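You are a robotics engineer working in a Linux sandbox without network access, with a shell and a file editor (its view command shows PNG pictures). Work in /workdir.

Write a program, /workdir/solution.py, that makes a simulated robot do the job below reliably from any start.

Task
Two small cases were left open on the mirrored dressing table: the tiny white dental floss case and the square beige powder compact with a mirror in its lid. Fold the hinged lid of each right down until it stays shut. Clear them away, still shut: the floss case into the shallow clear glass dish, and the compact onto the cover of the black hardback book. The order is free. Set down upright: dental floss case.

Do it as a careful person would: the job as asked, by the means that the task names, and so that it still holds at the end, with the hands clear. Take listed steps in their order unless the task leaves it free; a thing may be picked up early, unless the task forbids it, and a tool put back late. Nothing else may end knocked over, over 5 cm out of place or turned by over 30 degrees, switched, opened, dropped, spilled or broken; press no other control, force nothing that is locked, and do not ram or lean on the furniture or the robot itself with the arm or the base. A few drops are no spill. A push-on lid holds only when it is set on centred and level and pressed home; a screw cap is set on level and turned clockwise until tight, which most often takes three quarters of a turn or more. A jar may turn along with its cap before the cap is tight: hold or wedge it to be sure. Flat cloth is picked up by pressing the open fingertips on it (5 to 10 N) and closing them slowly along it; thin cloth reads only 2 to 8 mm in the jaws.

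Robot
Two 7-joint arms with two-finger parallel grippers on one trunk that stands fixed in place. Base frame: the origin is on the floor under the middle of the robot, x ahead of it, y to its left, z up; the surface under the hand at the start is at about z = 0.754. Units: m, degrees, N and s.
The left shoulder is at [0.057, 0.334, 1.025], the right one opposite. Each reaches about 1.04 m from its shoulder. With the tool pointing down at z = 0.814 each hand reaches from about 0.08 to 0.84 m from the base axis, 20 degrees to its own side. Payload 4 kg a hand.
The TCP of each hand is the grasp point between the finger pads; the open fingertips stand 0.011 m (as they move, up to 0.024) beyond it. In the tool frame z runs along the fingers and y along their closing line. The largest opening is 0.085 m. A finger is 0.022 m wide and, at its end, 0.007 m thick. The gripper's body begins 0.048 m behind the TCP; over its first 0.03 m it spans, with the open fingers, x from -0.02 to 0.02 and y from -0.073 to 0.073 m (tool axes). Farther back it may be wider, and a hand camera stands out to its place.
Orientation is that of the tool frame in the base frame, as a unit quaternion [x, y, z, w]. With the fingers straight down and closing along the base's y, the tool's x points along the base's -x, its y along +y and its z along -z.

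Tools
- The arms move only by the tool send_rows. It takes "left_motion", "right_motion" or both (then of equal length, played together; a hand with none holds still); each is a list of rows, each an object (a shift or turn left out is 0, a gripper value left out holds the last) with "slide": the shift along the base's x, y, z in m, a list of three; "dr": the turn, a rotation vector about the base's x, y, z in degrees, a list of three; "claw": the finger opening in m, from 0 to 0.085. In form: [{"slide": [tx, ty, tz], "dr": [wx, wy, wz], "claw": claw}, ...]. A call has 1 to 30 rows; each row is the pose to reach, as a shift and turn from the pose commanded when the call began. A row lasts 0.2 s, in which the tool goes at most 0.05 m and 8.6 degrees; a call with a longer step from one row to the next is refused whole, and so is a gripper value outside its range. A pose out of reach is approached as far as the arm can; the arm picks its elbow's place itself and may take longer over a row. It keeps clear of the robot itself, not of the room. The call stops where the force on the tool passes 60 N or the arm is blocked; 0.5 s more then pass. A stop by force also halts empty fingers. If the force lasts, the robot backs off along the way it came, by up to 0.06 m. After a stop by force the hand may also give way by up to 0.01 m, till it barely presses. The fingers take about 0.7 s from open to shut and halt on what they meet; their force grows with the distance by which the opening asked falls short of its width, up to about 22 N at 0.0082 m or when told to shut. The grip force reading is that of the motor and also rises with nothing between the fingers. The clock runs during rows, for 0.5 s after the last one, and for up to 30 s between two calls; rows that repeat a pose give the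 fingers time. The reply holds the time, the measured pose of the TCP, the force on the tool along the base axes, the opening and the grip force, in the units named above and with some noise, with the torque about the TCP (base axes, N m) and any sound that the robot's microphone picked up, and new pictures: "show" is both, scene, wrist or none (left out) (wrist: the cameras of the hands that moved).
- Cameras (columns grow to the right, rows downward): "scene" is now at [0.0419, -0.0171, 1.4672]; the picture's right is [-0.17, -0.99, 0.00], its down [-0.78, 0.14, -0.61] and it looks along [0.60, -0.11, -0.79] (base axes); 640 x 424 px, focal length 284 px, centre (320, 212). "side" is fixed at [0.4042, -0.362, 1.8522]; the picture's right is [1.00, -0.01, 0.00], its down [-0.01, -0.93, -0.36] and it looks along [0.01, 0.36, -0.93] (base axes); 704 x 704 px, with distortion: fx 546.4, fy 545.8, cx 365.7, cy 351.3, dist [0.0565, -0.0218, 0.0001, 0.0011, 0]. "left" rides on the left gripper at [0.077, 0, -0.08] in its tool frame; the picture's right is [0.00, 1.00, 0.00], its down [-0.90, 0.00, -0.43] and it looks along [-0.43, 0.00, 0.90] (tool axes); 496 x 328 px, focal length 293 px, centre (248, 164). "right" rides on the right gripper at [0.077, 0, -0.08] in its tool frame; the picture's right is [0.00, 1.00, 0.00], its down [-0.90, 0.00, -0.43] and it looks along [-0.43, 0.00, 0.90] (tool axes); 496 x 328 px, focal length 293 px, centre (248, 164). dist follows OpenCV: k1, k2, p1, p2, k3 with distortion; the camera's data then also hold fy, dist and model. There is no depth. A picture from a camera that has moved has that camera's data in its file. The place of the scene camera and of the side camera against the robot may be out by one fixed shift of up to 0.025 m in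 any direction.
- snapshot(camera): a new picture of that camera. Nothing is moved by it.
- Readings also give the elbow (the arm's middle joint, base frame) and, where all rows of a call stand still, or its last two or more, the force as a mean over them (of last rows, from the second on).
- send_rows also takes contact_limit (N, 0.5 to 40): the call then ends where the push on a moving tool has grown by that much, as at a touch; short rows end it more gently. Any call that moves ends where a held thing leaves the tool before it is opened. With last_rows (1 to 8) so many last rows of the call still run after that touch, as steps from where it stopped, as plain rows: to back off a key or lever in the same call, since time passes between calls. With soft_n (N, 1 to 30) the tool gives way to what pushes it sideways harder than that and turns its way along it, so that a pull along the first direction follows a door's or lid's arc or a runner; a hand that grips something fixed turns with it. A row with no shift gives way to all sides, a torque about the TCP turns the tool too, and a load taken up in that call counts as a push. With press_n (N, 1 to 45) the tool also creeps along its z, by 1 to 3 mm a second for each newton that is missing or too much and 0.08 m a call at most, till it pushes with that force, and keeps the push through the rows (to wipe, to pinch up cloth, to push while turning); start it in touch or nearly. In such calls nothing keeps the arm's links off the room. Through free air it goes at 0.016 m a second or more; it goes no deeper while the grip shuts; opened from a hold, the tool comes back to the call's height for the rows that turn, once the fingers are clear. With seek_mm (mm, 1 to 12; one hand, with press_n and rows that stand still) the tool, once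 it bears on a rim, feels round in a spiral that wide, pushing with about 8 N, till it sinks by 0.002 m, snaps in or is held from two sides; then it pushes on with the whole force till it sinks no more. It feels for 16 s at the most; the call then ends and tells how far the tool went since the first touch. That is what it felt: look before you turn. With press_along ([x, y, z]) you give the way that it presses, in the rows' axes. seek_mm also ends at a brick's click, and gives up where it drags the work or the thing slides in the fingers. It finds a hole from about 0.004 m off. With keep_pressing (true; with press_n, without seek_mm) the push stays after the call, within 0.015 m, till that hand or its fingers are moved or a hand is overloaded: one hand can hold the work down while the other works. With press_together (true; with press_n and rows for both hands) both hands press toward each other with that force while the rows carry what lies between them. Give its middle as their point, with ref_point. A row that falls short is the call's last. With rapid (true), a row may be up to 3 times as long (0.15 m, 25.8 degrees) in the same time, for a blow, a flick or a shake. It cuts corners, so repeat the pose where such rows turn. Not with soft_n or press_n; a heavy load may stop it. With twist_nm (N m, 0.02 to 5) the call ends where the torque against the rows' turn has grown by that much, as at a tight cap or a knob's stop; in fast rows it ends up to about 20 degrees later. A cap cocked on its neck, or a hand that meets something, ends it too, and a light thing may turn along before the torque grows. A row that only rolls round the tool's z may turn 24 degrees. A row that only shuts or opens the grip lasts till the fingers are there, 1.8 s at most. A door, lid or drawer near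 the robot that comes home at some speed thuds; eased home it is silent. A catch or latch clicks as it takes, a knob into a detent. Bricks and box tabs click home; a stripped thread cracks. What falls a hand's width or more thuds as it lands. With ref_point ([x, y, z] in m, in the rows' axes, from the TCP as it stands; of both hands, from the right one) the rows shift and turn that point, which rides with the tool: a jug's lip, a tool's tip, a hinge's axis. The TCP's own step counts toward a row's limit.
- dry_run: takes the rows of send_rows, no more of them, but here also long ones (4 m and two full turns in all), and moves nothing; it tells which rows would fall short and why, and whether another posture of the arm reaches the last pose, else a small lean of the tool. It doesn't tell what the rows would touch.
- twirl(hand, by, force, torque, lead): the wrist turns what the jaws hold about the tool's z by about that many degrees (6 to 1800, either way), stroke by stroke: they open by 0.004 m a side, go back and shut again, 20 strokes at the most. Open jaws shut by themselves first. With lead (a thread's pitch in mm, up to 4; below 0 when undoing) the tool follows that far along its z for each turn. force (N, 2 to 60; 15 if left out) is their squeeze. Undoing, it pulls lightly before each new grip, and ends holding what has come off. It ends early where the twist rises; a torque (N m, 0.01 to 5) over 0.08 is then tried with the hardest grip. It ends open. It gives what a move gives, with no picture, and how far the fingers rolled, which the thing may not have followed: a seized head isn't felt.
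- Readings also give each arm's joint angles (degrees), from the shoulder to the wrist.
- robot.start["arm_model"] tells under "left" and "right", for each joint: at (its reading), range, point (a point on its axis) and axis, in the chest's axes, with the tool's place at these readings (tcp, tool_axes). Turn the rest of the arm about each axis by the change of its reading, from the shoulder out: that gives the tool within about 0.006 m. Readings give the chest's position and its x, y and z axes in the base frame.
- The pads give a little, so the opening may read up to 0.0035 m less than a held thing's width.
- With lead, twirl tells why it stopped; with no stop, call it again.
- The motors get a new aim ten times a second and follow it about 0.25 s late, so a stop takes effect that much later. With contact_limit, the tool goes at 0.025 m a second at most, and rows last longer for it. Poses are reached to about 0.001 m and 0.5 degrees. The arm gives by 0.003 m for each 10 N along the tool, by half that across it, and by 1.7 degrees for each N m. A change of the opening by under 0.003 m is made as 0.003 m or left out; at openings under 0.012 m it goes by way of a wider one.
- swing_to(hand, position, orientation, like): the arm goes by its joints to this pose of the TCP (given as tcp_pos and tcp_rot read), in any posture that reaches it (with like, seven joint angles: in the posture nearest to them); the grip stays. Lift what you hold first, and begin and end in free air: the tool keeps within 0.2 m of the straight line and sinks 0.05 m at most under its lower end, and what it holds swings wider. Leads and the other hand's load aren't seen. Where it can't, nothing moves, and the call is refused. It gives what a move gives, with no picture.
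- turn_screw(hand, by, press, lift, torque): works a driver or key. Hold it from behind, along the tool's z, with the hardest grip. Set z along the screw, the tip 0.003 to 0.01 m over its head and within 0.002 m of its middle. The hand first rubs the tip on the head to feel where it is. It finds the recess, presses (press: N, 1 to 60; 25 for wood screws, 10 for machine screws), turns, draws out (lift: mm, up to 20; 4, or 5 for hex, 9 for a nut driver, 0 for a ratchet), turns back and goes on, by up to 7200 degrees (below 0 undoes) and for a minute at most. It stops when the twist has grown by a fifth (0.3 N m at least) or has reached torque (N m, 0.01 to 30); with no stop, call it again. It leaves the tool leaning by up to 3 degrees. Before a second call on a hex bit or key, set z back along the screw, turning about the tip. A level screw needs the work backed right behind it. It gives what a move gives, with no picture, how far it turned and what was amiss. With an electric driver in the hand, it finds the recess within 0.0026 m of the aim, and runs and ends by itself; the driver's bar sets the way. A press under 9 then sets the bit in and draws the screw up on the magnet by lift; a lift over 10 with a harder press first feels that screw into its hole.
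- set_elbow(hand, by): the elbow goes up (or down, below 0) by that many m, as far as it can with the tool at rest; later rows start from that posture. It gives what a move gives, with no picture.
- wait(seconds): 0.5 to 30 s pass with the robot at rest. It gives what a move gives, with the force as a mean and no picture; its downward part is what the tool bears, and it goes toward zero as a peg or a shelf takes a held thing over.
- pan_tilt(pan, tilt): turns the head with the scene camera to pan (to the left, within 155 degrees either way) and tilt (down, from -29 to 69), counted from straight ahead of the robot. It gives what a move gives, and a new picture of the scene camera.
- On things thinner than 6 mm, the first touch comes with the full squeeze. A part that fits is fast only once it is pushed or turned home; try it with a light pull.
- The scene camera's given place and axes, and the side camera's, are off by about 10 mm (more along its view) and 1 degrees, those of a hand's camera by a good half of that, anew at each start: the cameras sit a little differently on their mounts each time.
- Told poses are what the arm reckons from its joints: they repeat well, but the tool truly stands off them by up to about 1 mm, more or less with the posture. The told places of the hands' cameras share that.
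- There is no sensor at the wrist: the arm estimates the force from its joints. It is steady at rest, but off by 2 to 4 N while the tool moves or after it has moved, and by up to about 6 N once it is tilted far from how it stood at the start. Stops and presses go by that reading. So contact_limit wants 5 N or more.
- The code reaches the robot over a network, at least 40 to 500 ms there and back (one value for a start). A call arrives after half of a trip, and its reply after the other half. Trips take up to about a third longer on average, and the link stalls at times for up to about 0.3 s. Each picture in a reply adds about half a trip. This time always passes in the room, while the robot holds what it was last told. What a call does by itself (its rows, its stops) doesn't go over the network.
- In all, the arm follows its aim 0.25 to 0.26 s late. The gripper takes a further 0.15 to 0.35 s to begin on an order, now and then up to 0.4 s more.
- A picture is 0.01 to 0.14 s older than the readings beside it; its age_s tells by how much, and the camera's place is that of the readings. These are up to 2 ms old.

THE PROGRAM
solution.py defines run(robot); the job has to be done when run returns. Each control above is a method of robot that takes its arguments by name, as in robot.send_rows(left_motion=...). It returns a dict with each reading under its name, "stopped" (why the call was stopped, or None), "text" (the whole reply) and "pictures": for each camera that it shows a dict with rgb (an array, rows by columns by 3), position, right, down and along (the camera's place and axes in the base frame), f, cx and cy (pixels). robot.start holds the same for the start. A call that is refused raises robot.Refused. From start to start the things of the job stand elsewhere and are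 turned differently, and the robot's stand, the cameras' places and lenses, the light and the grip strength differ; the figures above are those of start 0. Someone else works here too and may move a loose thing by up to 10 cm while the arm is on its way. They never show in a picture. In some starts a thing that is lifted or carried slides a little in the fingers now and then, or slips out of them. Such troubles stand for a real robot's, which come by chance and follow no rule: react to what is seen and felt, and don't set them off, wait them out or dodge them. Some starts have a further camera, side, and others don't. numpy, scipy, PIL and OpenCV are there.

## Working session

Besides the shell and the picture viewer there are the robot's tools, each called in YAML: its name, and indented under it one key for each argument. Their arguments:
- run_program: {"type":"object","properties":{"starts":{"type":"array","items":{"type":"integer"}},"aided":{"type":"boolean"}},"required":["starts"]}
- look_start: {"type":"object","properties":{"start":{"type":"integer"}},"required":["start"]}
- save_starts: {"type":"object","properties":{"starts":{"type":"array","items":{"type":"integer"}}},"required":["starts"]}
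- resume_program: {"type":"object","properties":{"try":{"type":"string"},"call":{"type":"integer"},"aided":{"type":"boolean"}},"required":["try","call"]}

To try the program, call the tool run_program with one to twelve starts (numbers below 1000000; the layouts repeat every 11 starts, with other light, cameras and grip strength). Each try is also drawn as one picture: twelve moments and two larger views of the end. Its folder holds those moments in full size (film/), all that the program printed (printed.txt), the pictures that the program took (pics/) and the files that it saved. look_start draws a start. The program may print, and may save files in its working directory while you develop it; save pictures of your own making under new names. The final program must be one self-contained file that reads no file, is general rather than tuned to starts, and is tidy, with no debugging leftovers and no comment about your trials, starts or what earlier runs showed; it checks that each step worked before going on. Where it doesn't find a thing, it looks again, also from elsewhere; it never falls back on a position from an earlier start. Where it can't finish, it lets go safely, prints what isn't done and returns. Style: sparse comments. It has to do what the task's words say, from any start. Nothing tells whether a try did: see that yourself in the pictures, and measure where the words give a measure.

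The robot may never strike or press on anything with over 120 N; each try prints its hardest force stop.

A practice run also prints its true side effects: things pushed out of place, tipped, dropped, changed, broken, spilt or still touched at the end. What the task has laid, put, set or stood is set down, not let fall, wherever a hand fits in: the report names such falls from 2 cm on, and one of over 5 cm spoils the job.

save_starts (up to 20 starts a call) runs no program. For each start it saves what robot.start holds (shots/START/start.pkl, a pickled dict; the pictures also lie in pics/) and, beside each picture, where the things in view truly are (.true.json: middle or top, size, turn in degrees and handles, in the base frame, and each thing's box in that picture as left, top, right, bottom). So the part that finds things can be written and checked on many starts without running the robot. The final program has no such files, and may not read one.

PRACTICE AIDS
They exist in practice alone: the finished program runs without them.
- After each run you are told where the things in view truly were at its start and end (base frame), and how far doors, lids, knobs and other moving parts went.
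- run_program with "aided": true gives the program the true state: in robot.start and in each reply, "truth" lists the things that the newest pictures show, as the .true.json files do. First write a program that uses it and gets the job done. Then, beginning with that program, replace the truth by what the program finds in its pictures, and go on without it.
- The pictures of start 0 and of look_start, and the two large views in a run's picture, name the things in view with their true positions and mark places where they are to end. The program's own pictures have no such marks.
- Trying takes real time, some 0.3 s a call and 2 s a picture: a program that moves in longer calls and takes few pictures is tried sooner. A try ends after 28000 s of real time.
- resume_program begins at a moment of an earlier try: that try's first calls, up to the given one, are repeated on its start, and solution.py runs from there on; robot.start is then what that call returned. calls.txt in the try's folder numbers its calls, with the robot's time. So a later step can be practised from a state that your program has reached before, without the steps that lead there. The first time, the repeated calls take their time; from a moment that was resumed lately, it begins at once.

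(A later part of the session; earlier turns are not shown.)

View /workdir/v/a.png

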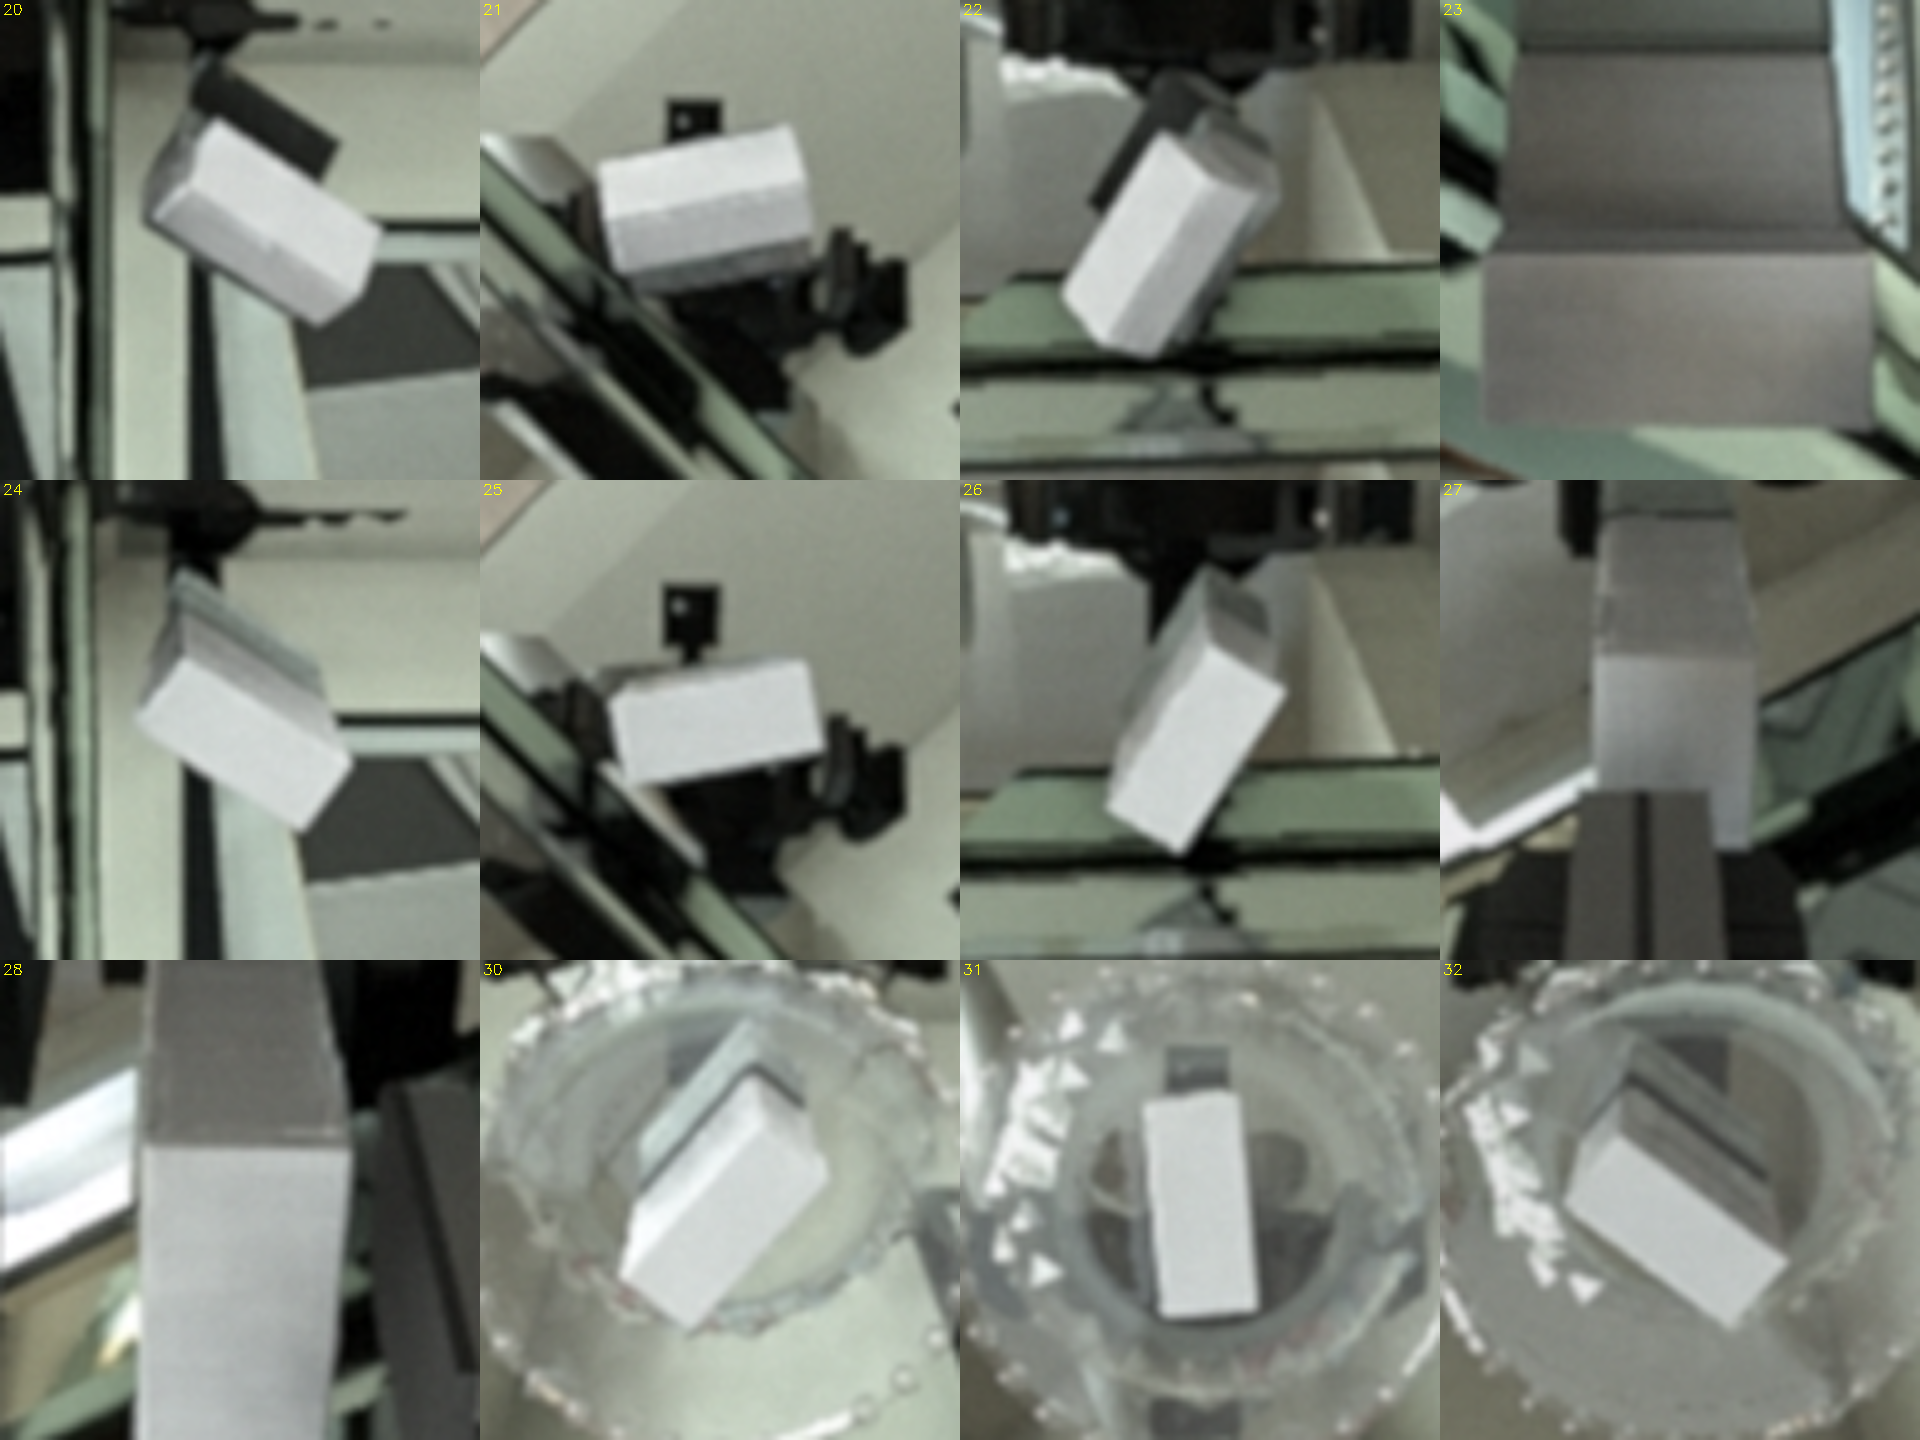

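```bash
cd /workdir && cat -n main.py | sed -n 1,400p
```

```text
     1	"""Shuts the floss case and the powder compact, and clears them into the dish and onto the book."""
     2	from collections import namedtuple
     3	from functools import lru_cache
     4	from itertools import product
     5	
     6	import cv2
     7	import numpy as np
     8	from scipy.optimize import least_squares
     9	from scipy.spatial.transform import Rotation as Rot
    10	
    11	UP = np.array([0.0, 0.0, 1.0])
    12	LEVEL = Rot.identity()
    13	DOWN = Rot.from_quat([0, 1, 0, 0])
    14	CAMERA_AT, CAMERA_WAY = np.array([0.077, 0, -0.08]), np.array([-0.43, 0, 0.9])
    15	WIDE = 0.085
    16	
    17	
    18	class Setback(Exception):
    19	    """A step did not turn out as planned."""
    20	
    21	
    22	def spin(heading):
    23	    return Rot.from_euler("z", heading, degrees=True)
    24	
    25	
    26	def tilt(angle):
    27	    return Rot.from_euler("y", angle, degrees=True)
    28	
    29	
    30	def aim(yaw, pitch=0.0):
    31	    return spin(yaw) * tilt(pitch) * DOWN
    32	
    33	
    34	def wrap(angle, period=360):
    35	    return (angle + period / 2) % period - period / 2
    36	
    37	
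    38	def tip_length(opening):
    39	    return np.interp(opening, [0, 0.015, 0.034, 0.05, 0.068, WIDE], [0.0237, 0.024, 0.0229, 0.0207, 0.0166, 0.0107])
    40	
    41	
    42	def hand_boxes(opening):
    43	    """Boxes (two corners, tool frame) round the hand; the first four are the fingers."""
    44	    gap, knuckle = opening / 2, 0.064 + 0.11 * opening
    45	    finger = [((-0.011, gap, -0.015), (0.011, gap + 0.009, tip_length(opening))), ((-0.016, gap, -0.04), (0.016, gap + 0.028, -0.012))]
    46	    body = [((-0.02, -knuckle, -0.09), (0.02, knuckle, -0.04)), ((-0.04, -0.04, -0.25), (0.04, 0.04, -0.078)),
    47	            ((0.04, -0.02, -0.14), (0.097, 0.02, -0.06))]
    48	    return np.sort(np.vstack([finger, np.array(finger) * [1, -1, 1], body]), axis=1)
    49	
    50	
    51	# Pictures
    52	
    53	class View:
    54	    """A hand camera's picture; `mount` is that camera's shared shift and turn error."""
    55	
    56	    def __init__(self, pic, mount, screens=()):
    57	        self.rgb = np.ascontiguousarray(pic["rgb"])
    58	        self.told_at = np.array(pic["position"], float)
    59	        self.told_axes = np.array([pic["right"], pic["down"], pic["along"]], float).T
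    60	        self.f = np.array([pic["f"], pic.get("fy", pic["f"])], float)
    61	        self.c = np.array([pic["cx"], pic["cy"]], float) - 0.5
    62	        if "dist" in pic:
    63	            k = np.array([[self.f[0], 0, self.c[0]], [0, self.f[1], self.c[1]], [0, 0, 1]])
    64	            self.rgb = cv2.undistort(self.rgb, k, np.array(pic["dist"], float))
    65	        self.mount, self.screens, self.cache = mount, screens, {}
    66	
    67	    def pose(self, mount=None):
    68	        m = self.mount if mount is None else mount
    69	        return self.told_at + self.told_axes @ m[:3], self.told_axes @ cv2.Rodrigues(m[3:])[0]
    70	
    71	    def project(self, points):
    72	        at, axes = self.pose()
    73	        q = (points - at) @ axes
    74	        return q[..., :2] / np.maximum(q[..., 2:], 1e-3) * self.f + self.c
    75	
    76	    def rays(self, pixels, mount):
    77	        d = np.column_stack([(pixels - self.c) / self.f, np.ones(len(pixels))])
    78	        return d / np.linalg.norm(d, axis=1, keepdims=True) @ self.pose(mount)[1].T
    79	
    80	    def clear(self):
    81	        """1 where neither the fingers nor what they hold is in the way."""
    82	        mask = np.ones(self.rgb.shape[:2], np.float32)
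    83	        for corners in self.screens:
    84	            cv2.fillConvexPoly(mask, cv2.convexHull(np.clip(self.project(corners), -5000, 5000).astype(np.int32)), 0)
    85	        return cv2.erode(mask, np.ones((7, 7), np.uint8))
    86	
    87	    def edges(self, blur):
    88	        """Edge direction as a doubled angle, of length 1 on any clear edge, and the clear mask."""
    89	        if "edges" not in self.cache:
    90	            img = cv2.GaussianBlur(self.rgb.astype(np.float32), (0, 0), 0.7)
    91	            gx, gy = cv2.Scharr(img, -1, 1, 0) / 32, cv2.Scharr(img, -1, 0, 1) / 32
    92	            xx, yy, xy = (gx * gx).sum(2), (gy * gy).sum(2), (gx * gy).sum(2)
    93	            peak = cv2.dilate(xx + yy, np.ones((3, 3), np.uint8)) + np.median(xx + yy) + 10
    94	            self.cache["edges"] = np.dstack([(yy - xx) / peak, -2 * xy / peak, np.ones_like(xx)]) * self.clear()[..., None]
    95	        if blur not in self.cache:
    96	            self.cache[blur] = cv2.GaussianBlur(self.cache["edges"], (0, 0), blur) if blur else self.cache["edges"]
    97	        return self.cache[blur]
    98	
    99	    def features(self):
   100	        """SIFT features, taken from the picture as it would look from straight above."""
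   101	        if "sift" not in self.cache:
   102	            middle = self.told_at + self.told_axes[:, 2] * 0.3 / -self.told_axes[2, 2]
   103	            steps = np.arange(-0.33, 0.33, 0.001)
   104	            plane = middle + np.stack([*np.meshgrid(steps, steps), np.zeros((len(steps),) * 2)], -1)
   105	            uv = self.project(plane).astype(np.float32)
   106	            grey = cv2.createCLAHE(2.0, (4, 4)).apply(cv2.cvtColor(self.rgb, cv2.COLOR_RGB2GRAY))
   107	            flat = cv2.remap(grey, uv[..., 0], uv[..., 1], cv2.INTER_CUBIC, borderMode=cv2.BORDER_REPLICATE)
   108	            inside = ((uv > 5) & (uv < np.array(grey.shape[::-1]) - 6)).all(-1).astype(np.uint8)
   109	            sift = cv2.SIFT_create(contrastThreshold=0.025, enable_precise_upscale=True)
   110	            found = sorted({(k.pt, k.size, k.octave) for k in sift.detect(flat, inside)})
   111	            keys, looks = sift.compute(flat, [cv2.KeyPoint(*pt, size, 0, 0, octave) for pt, size, octave in found])
   112	            offsets = np.array([(*k.pt, 0) for k in keys]).reshape(-1, 3) * 0.001 + [steps[0], steps[0], 0]
   113	            self.cache["sift"] = self.project(middle + offsets), looks
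   114	        return self.cache["sift"]
   115	
   116	
   117	def ray_gaps(pairs, mount):
   118	    """By how many pixels the rays of matched features miss each other."""
   119	    gaps = []
   120	    for a, b, pa, pb in pairs:
   121	        ra, rb = a.rays(pa, mount), b.rays(pb, mount)
   122	        base = b.pose(mount)[0] - a.pose(mount)[0]
   123	        na, nb = np.cross(base, ra), np.cross(base, rb)
   124	        gaps.append(a.f[0] * (na * rb).sum(1) / np.sqrt((na ** 2 + nb ** 2).sum(1)))
   125	    return np.concatenate(gaps)
   126	
   127	
   128	def calibrate(views):
   129	    """Fits the camera's mounting error to features seen from several turns of the wrist."""
   130	    mount, pairs = views[0].mount, []
   131	    for i, a in enumerate(views):
   132	        for b in views[:i]:
   133	            (ka, da), (kb, db) = a.features(), b.features()
   134	            if min(len(ka), len(kb)) < 10 or np.linalg.norm(a.told_at - b.told_at) < 0.03:
   135	                continue
   136	            good = [m for m, n in cv2.BFMatcher().knnMatch(da, db, k=2) if m.distance < 0.75 * n.distance]
   137	            if not good:
   138	                continue
   139	            pa, pb = ka[[m.queryIdx for m in good]], kb[[m.trainIdx for m in good]]
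   140	            keep = (np.abs(ray_gaps([(a, b, pa, pb)], mount)) < 20) & (np.linalg.norm(pa - pb, axis=1) > 3)
   141	            if keep.sum() >= 5:
   142	                pairs.append((a, b, pa[keep], pb[keep]))
   143	    if not pairs:
   144	        return
   145	    spread = np.array([0.005] * 3 + [0.01] * 3)
   146	
   147	    def residuals(x, scale):
   148	        gaps = ray_gaps(pairs, x * spread) / scale
   149	        return np.concatenate([np.sign(gaps) * np.sqrt(np.log1p(gaps ** 2)), x])
   150	
   151	    x = mount / spread
   152	    for scale in (4.0, 1.5, 0.7):
   153	        x = least_squares(residuals, x, max_nfev=15, args=(scale,)).x
   154	    if (np.abs(ray_gaps(pairs, x * spread)) < 1).sum() >= 40:
   155	        mount[:] = x * spread
   156	
   157	
   158	# Finding things
   159	
   160	class Shape:
   161	    """The edges of boxes (turn, middle, size) and circles (turn, middle, radius), as short strokes."""
   162	
   163	    def __init__(self, step, boxes=(), circles=()):
   164	        self.step = step
   165	        self.boxes = [(turn.as_matrix(), np.array(middle), np.array(size) / 2) for turn, middle, size in boxes]
   166	        points, ways = [], []
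   167	        for (turn, middle, half), axis, signs in product(self.boxes, range(3), product((1.0, -1.0), repeat=2)):
   168	            for t in np.linspace(-1, 1, int(2 * half[axis] / step) + 2)[1:-1]:
   169	                points.append(middle + turn @ (np.insert(signs, axis, t) * half))
   170	                ways.append(turn[:, axis])
   171	        for turn, middle, radius in circles:
   172	            for a in np.linspace(0, 2 * np.pi, int(2 * np.pi * radius / step), endpoint=False):
   173	                points.append(middle + turn.apply([radius * np.cos(a), radius * np.sin(a), 0]))
   174	                ways.append(turn.apply([-np.sin(a), np.cos(a), 0]))
   175	        self.points, self.ways = np.array(points, np.float32), np.array(ways, np.float32)
   176	
   177	    def seen_from(self, eye):
   178	        seen = np.ones(len(self.points), bool)
   179	        for turn, middle, half in self.boxes:
   180	            start, way = (self.points - middle) @ turn, (eye - self.points) @ turn + 1e-9
   181	            a, b = (-half + 1e-4 - start) / way, (half - 1e-4 - start) / way
   182	            seen &= np.maximum(np.minimum(a, b).max(1), 0) > np.maximum(a, b).min(1)
   183	        return seen
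   184	
   185	
   186	def match(views, shape, poses, blur=0):
   187	    """For poses (x, y, z, heading): the share of the shape's edges that the views show, and their length."""
   188	    turns, hits, clear, whole = spin(poses[:, 3]).as_matrix(), 0, 0, 0
   189	    for view in views:
   190	        at, axes = view.pose()
   191	        seen = shape.seen_from((at - poses[0, :3]) @ turns[0])
   192	        if not seen.any():
   193	            continue
   194	        to_camera = (turns.transpose(0, 2, 1) @ axes).astype(np.float32)
   195	        q = shape.points[seen] @ to_camera + ((poses[:, None, :3] - at) @ axes).astype(np.float32)
   196	        way, depth = shape.ways[seen] @ to_camera, np.maximum(q[..., 2], 0.01)
   197	        x, y = q[..., 0] / depth, q[..., 1] / depth
   198	        du, dv = way[..., 0] - x * way[..., 2], way[..., 1] - y * way[..., 2]
   199	        (fx, fy), (cx, cy) = view.f.tolist(), view.c.tolist()
   200	        edge = cv2.remap(view.edges(blur), x * fx + cx, y * fy + cy, cv2.INTER_LINEAR)
   201	        length = np.sqrt(du * du + dv * dv + 1e-9)
   202	        hits = hits + ((edge[..., 0] * (du * du - dv * dv) + edge[..., 1] * 2 * du * dv) / length).sum(1)
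   203	        clear, whole = clear + (edge[..., 2] * length).sum(1), whole + length.sum(1)
   204	    counted = np.maximum(clear, 0.5 * whole)
   205	    return hits / counted, counted * shape.step / len(views)
   206	
   207	
   208	class Thing(namedtuple("Thing", "kind state pose score length")):
   209	    """A fitted thing; `state` is a case's lid angle, and its pose's heading points from hinge to clasp."""
   210	
   211	    @property
   212	    def at(self):
   213	        return self.pose[:3]
   214	
   215	    @property
   216	    def evidence(self):
   217	        return (self.score - 0.15) * self.length
   218	
   219	    def point(self, local):
   220	        return self.at + spin(self.pose[3]).apply(local)
   221	
   222	
   223	def fit(views, kind, state, pose, spread, effort=1.0):
   224	    """Moves the shape within the spread until its edges lie on those of the pictures."""
   225	    rng, best, shape = np.random.default_rng(0), np.array([pose], float), kind.shape(state)
   226	    for blur, share, count in ((2.0, 1, 700), (2.0, 0.45, 300), (1.0, 0.25, 240), (0, 0.12, 160), (0, 0.06, 80), (0, 0.03, 80)):
   227	        steps = rng.uniform(-1, 1, (len(best), int(count * effort / len(best)), 4)) * spread * share
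   228	        poses = np.vstack([best, (best[:, None] + steps).reshape(-1, 4)])
   229	        scores, lengths = match(views, shape, poses, blur)
   230	        order = np.argsort(-scores)[:4]
   231	        best = poses[order]
   232	    return Thing(kind, state, best[0], scores[order[0]], lengths[order[0]])
   233	
   234	
   235	def patches(views, tint, size, area, levels, count):
   236	    """Where a level rectangle of this tint stands out in all views, as (x, y, z, heading)."""
   237	    cell = min(size) / 6
   238	    xs, ys = np.arange(*area[0], cell), np.arange(*area[1], cell)
   239	    reach = int(np.hypot(*size) / 2 / cell) + 4
   240	    grid = np.mgrid[-reach:reach + 1, -reach:reach + 1].transpose(1, 2, 0) * cell
   241	    tints = [np.where(view.clear() > 0, tint(*cv2.split(view.rgb.astype(np.float32))), np.nan) for view in views]
   242	    trials, maps = [], []
   243	    for z in levels:
   244	        plane = np.stack([*np.meshgrid(xs, ys, indexing="ij"), np.full((len(xs), len(ys)), z)], -1)
   245	        layers = [cv2.remap(img, view.project(plane).astype(np.float32), None, cv2.INTER_LINEAR, borderValue=np.nan)
   246	                  for view, img in zip(views, tints)]
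   247	        covered = np.isfinite(layers).sum(0) >= min(2, len(views))
   248	        if not covered.any():
   249	            continue
   250	        common = np.fmin.reduce(layers)
   251	        common = np.nan_to_num(common, nan=np.nanmedian(common))
   252	        for heading in range(0, 90 if size[0] == size[1] else 180, 15):
   253	            local = grid @ spin(heading).as_matrix()[:2, :2]
   254	            out = (np.abs(local) - np.array(size) / 2) / cell
   255	            band = (out.max(-1) > 0.3) & (out.max(-1) < 2.5)
   256	            parts = [out.max(-1) < 0] + [band & (out.argmax(-1) == k) & (local[..., k] * s > 0) for k in (0, 1) for s in (1, -1)]
   257	            inside, *around = [cv2.filter2D(common, -1, part / part.sum()) for part in parts]
   258	            maps.append(np.where(covered, inside - (np.mean(around, 0) + np.max(around, 0)) / 2, 0))
   259	            trials.append((z, heading))
   260	    found = []
   261	    if maps:
   262	        best, which = np.max(maps, 0), np.argmax(maps, 0)
   263	        floor = 0.4 * best.max()
   264	        while len(found) < count and best.max() > max(floor, 5):
   265	            i, j = np.unravel_index(best.argmax(), best.shape)
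   266	            found.append(np.array([xs[i], ys[j], *trials[which[i, j]]]))
   267	            best[max(i - 5, 0):i + 6, max(j - 5, 0):j + 6] = 0
   268	    return found
   269	
   270	
   271	def lid_frame(hinge, angle):
   272	    return lambda offset, size: (tilt(-angle), hinge + tilt(-angle).apply(offset), size)
   273	
   274	
   275	class Floss:
   276	    name, least, distance = "floss case", 0.27, 0.24
   277	    hinge, height = np.array([-0.0075, 0, 0.0213]), 0.0344
   278	    spread = np.array([0.005, 0.005, 0.008, 12])
   279	    states = range(0, 121, 10)
   280	
   281	    @staticmethod
   282	    @lru_cache(None)
   283	    def shape(angle):
   284	        if angle == 0:
   285	            return Shape(0.002, [(LEVEL, [0, 0, 0.0172], [0.0155, 0.0338, 0.0344])])
   286	        return Shape(0.002, [(LEVEL, [0, 0, 0.01065], [0.0155, 0.0335, 0.0213]), (LEVEL, [0, 0, 0.0247], [0.007, 0.0235, 0.0055]),
   287	                             lid_frame(Floss.hinge, angle)([0.0075, 0, 0.0065], [0.0155, 0.034, 0.013])])
   288	
   289	    @staticmethod
   290	    def guesses(views, area):
   291	        def white(r, g, b):
   292	            return np.clip(3 * b - 2 * g, 60, 255)
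   293	
   294	        for x, y, z, heading in patches(views, white, (0.014, 0.034), area, np.arange(0.775, 0.855, 0.014), 4):
   295	            yield 0, [x, y, z - Floss.height, heading]
   296	            for (angle, ahead), way in product(((100, 0.0167), (50, 0.007)), (heading, heading + 180)):
   297	                yield angle, [*([x, y, z] + spin(way).apply([ahead, 0, -Floss.height])), way]
   298	
   299	
   300	class Compact:
   301	    name, least, distance = "powder compact", 0.27, 0.29
   302	    hinge, height = np.array([-0.034, 0, 0.011]), 0.0166
   303	    spread = np.array([0.01, 0.01, 0.01, 14])
   304	    states = range(0, 121, 10)
   305	
   306	    @staticmethod
   307	    @lru_cache(None)
   308	    def shape(angle):
   309	        if angle == 0:
   310	            return Shape(0.004, [(LEVEL, [0, 0, 0.0083], [0.0675, 0.0675, 0.014])])
   311	        lid = lid_frame(Compact.hinge, angle)
   312	        return Shape(0.004, [(LEVEL, [0, 0, 0.0055], [0.0675, 0.0675, 0.008]), lid([0.034, 0, 0.0028], [0.0675, 0.0675, 0.0038])],
   313	                     [(LEVEL, [0, 0, 0.0115], 0.0267), lid([0.034, 0, 0], 0.0277)])
   314	
   315	    @staticmethod
   316	    def guesses(views, area):
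   317	        def beige(r, g, b):
   318	            return np.clip(4 * r - 2 * g - b, 60, 400)
   319	
   320	        for x, y, z, heading in patches(views, beige, (0.066, 0.066), area, np.arange(0.77, 0.91, 0.012), 2):
   321	            yield 0, [x, y, z - Compact.height, heading]
   322	            for angle, way in product((100, 50), range(0, 360, 90)):
   323	                yield angle, [x, y, z - Compact.hinge[2], heading + way]
   324	
   325	
   326	class Dish:
   327	    name, least, distance = "glass dish", 0.12, 0.26
   328	    spread = np.array([0.005, 0.005, 0.012, 0])
   329	    states = ()
   330	
   331	    @staticmethod
   332	    @lru_cache(None)
   333	    def shape(_):
   334	        return Shape(0.005, circles=[(LEVEL, [0, 0, 0.001], 0.024), (LEVEL, [0, 0, -0.001], 0.028), (LEVEL, [0, 0, 0.03], 0.044)])
   335	
   336	    @staticmethod
   337	    def guesses(views, area):
   338	        places = np.array(list(product(np.arange(*area[0], 0.003), np.arange(*area[1], 0.003), (0.76, 0.78, 0.8, 0.82), (0,))))
   339	        scores = np.concatenate([match(views, Dish.shape(0), part, 1.5)[0] for part in np.array_split(places, len(places) // 4000 + 1)])
   340	        for _ in range(5):
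   341	            best = places[scores.argmax()]
   342	            scores[np.linalg.norm(places[:, :2] - best[:2], axis=1) < 0.012] = -1
   343	            yield 0, best
   344	
   345	
   346	class Book:
   347	    name, least, distance = "black book", 0.25, 0.31
   348	    size = (0.139, 0.2)
   349	    spread = np.array([0.02, 0.02, 0.02, 10])
   350	    states = ()
   351	
   352	    @staticmethod
   353	    @lru_cache(None)
   354	    def shape(_):
   355	        return Shape(0.006, [(LEVEL, [0, 0, -0.006], [*Book.size, 0.012])])
   356	
   357	    @staticmethod
   358	    def guesses(views, area):
   359	        def black(r, g, b):
   360	            return np.clip(r + b - 3 * g, -100, 0)
   361	
   362	        for pose, z in product(patches(views, black, Book.size, area, (0.87,), 1), (0.85, 0.87, 0.89)):
   363	            yield 0, [*pose[:2], z, pose[3]]
   364	
   365	
   366	class BottleCap:
   367	    name, least = "bottle", 0.25
   368	    spread = np.array([0.005, 0.005, 0.012, 0])
   369	    states = ()
   370	
   371	    @staticmethod
   372	    @lru_cache(None)
   373	    def shape(_):
   374	        return Shape(0.002, circles=[(LEVEL, [0, 0, 0], 0.0122)])
   375	
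   376	    @staticmethod
   377	    def guesses(views, area):
   378	        for z in np.arange(0.92, 0.98, 0.012):
   379	            for pose in patches(views, lambda r, g, b: b - r, (0.022, 0.022), area, (z,), 2):
   380	                yield 0, pose
   381	
   382	
   383	def find(views, kind, area, last=None):
   384	    """The best fit of this kind of thing in the area, or None."""
   385	    guesses = list(kind.guesses(views, area))
   386	    if last:
   387	        guesses += [(state, last.pose) for state in (kind.states[::5] or [0])]
   388	    fits = [fit(views, kind, state, pose, kind.spread, 0.6) for state, pose in guesses]
   389	    if not fits:
   390	        return None
   391	    best = max(fits, key=lambda thing: thing.evidence)
   392	    fits = [fit(views, kind, state, best.pose, kind.spread / 2, 0.6) for state in (kind.states or [0])]
   393	    best = max(fits, key=lambda thing: thing.evidence)
   394	    best = fit(views, kind, best.state, best.pose, kind.spread / 3)
   395	    return best if best.score >= kind.least else None
   396	
   397	
   398	def bulk(thing):
   399	    """Points on the outside of something that the hand has to keep off."""
   400	    if thing.kind is Book:
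```

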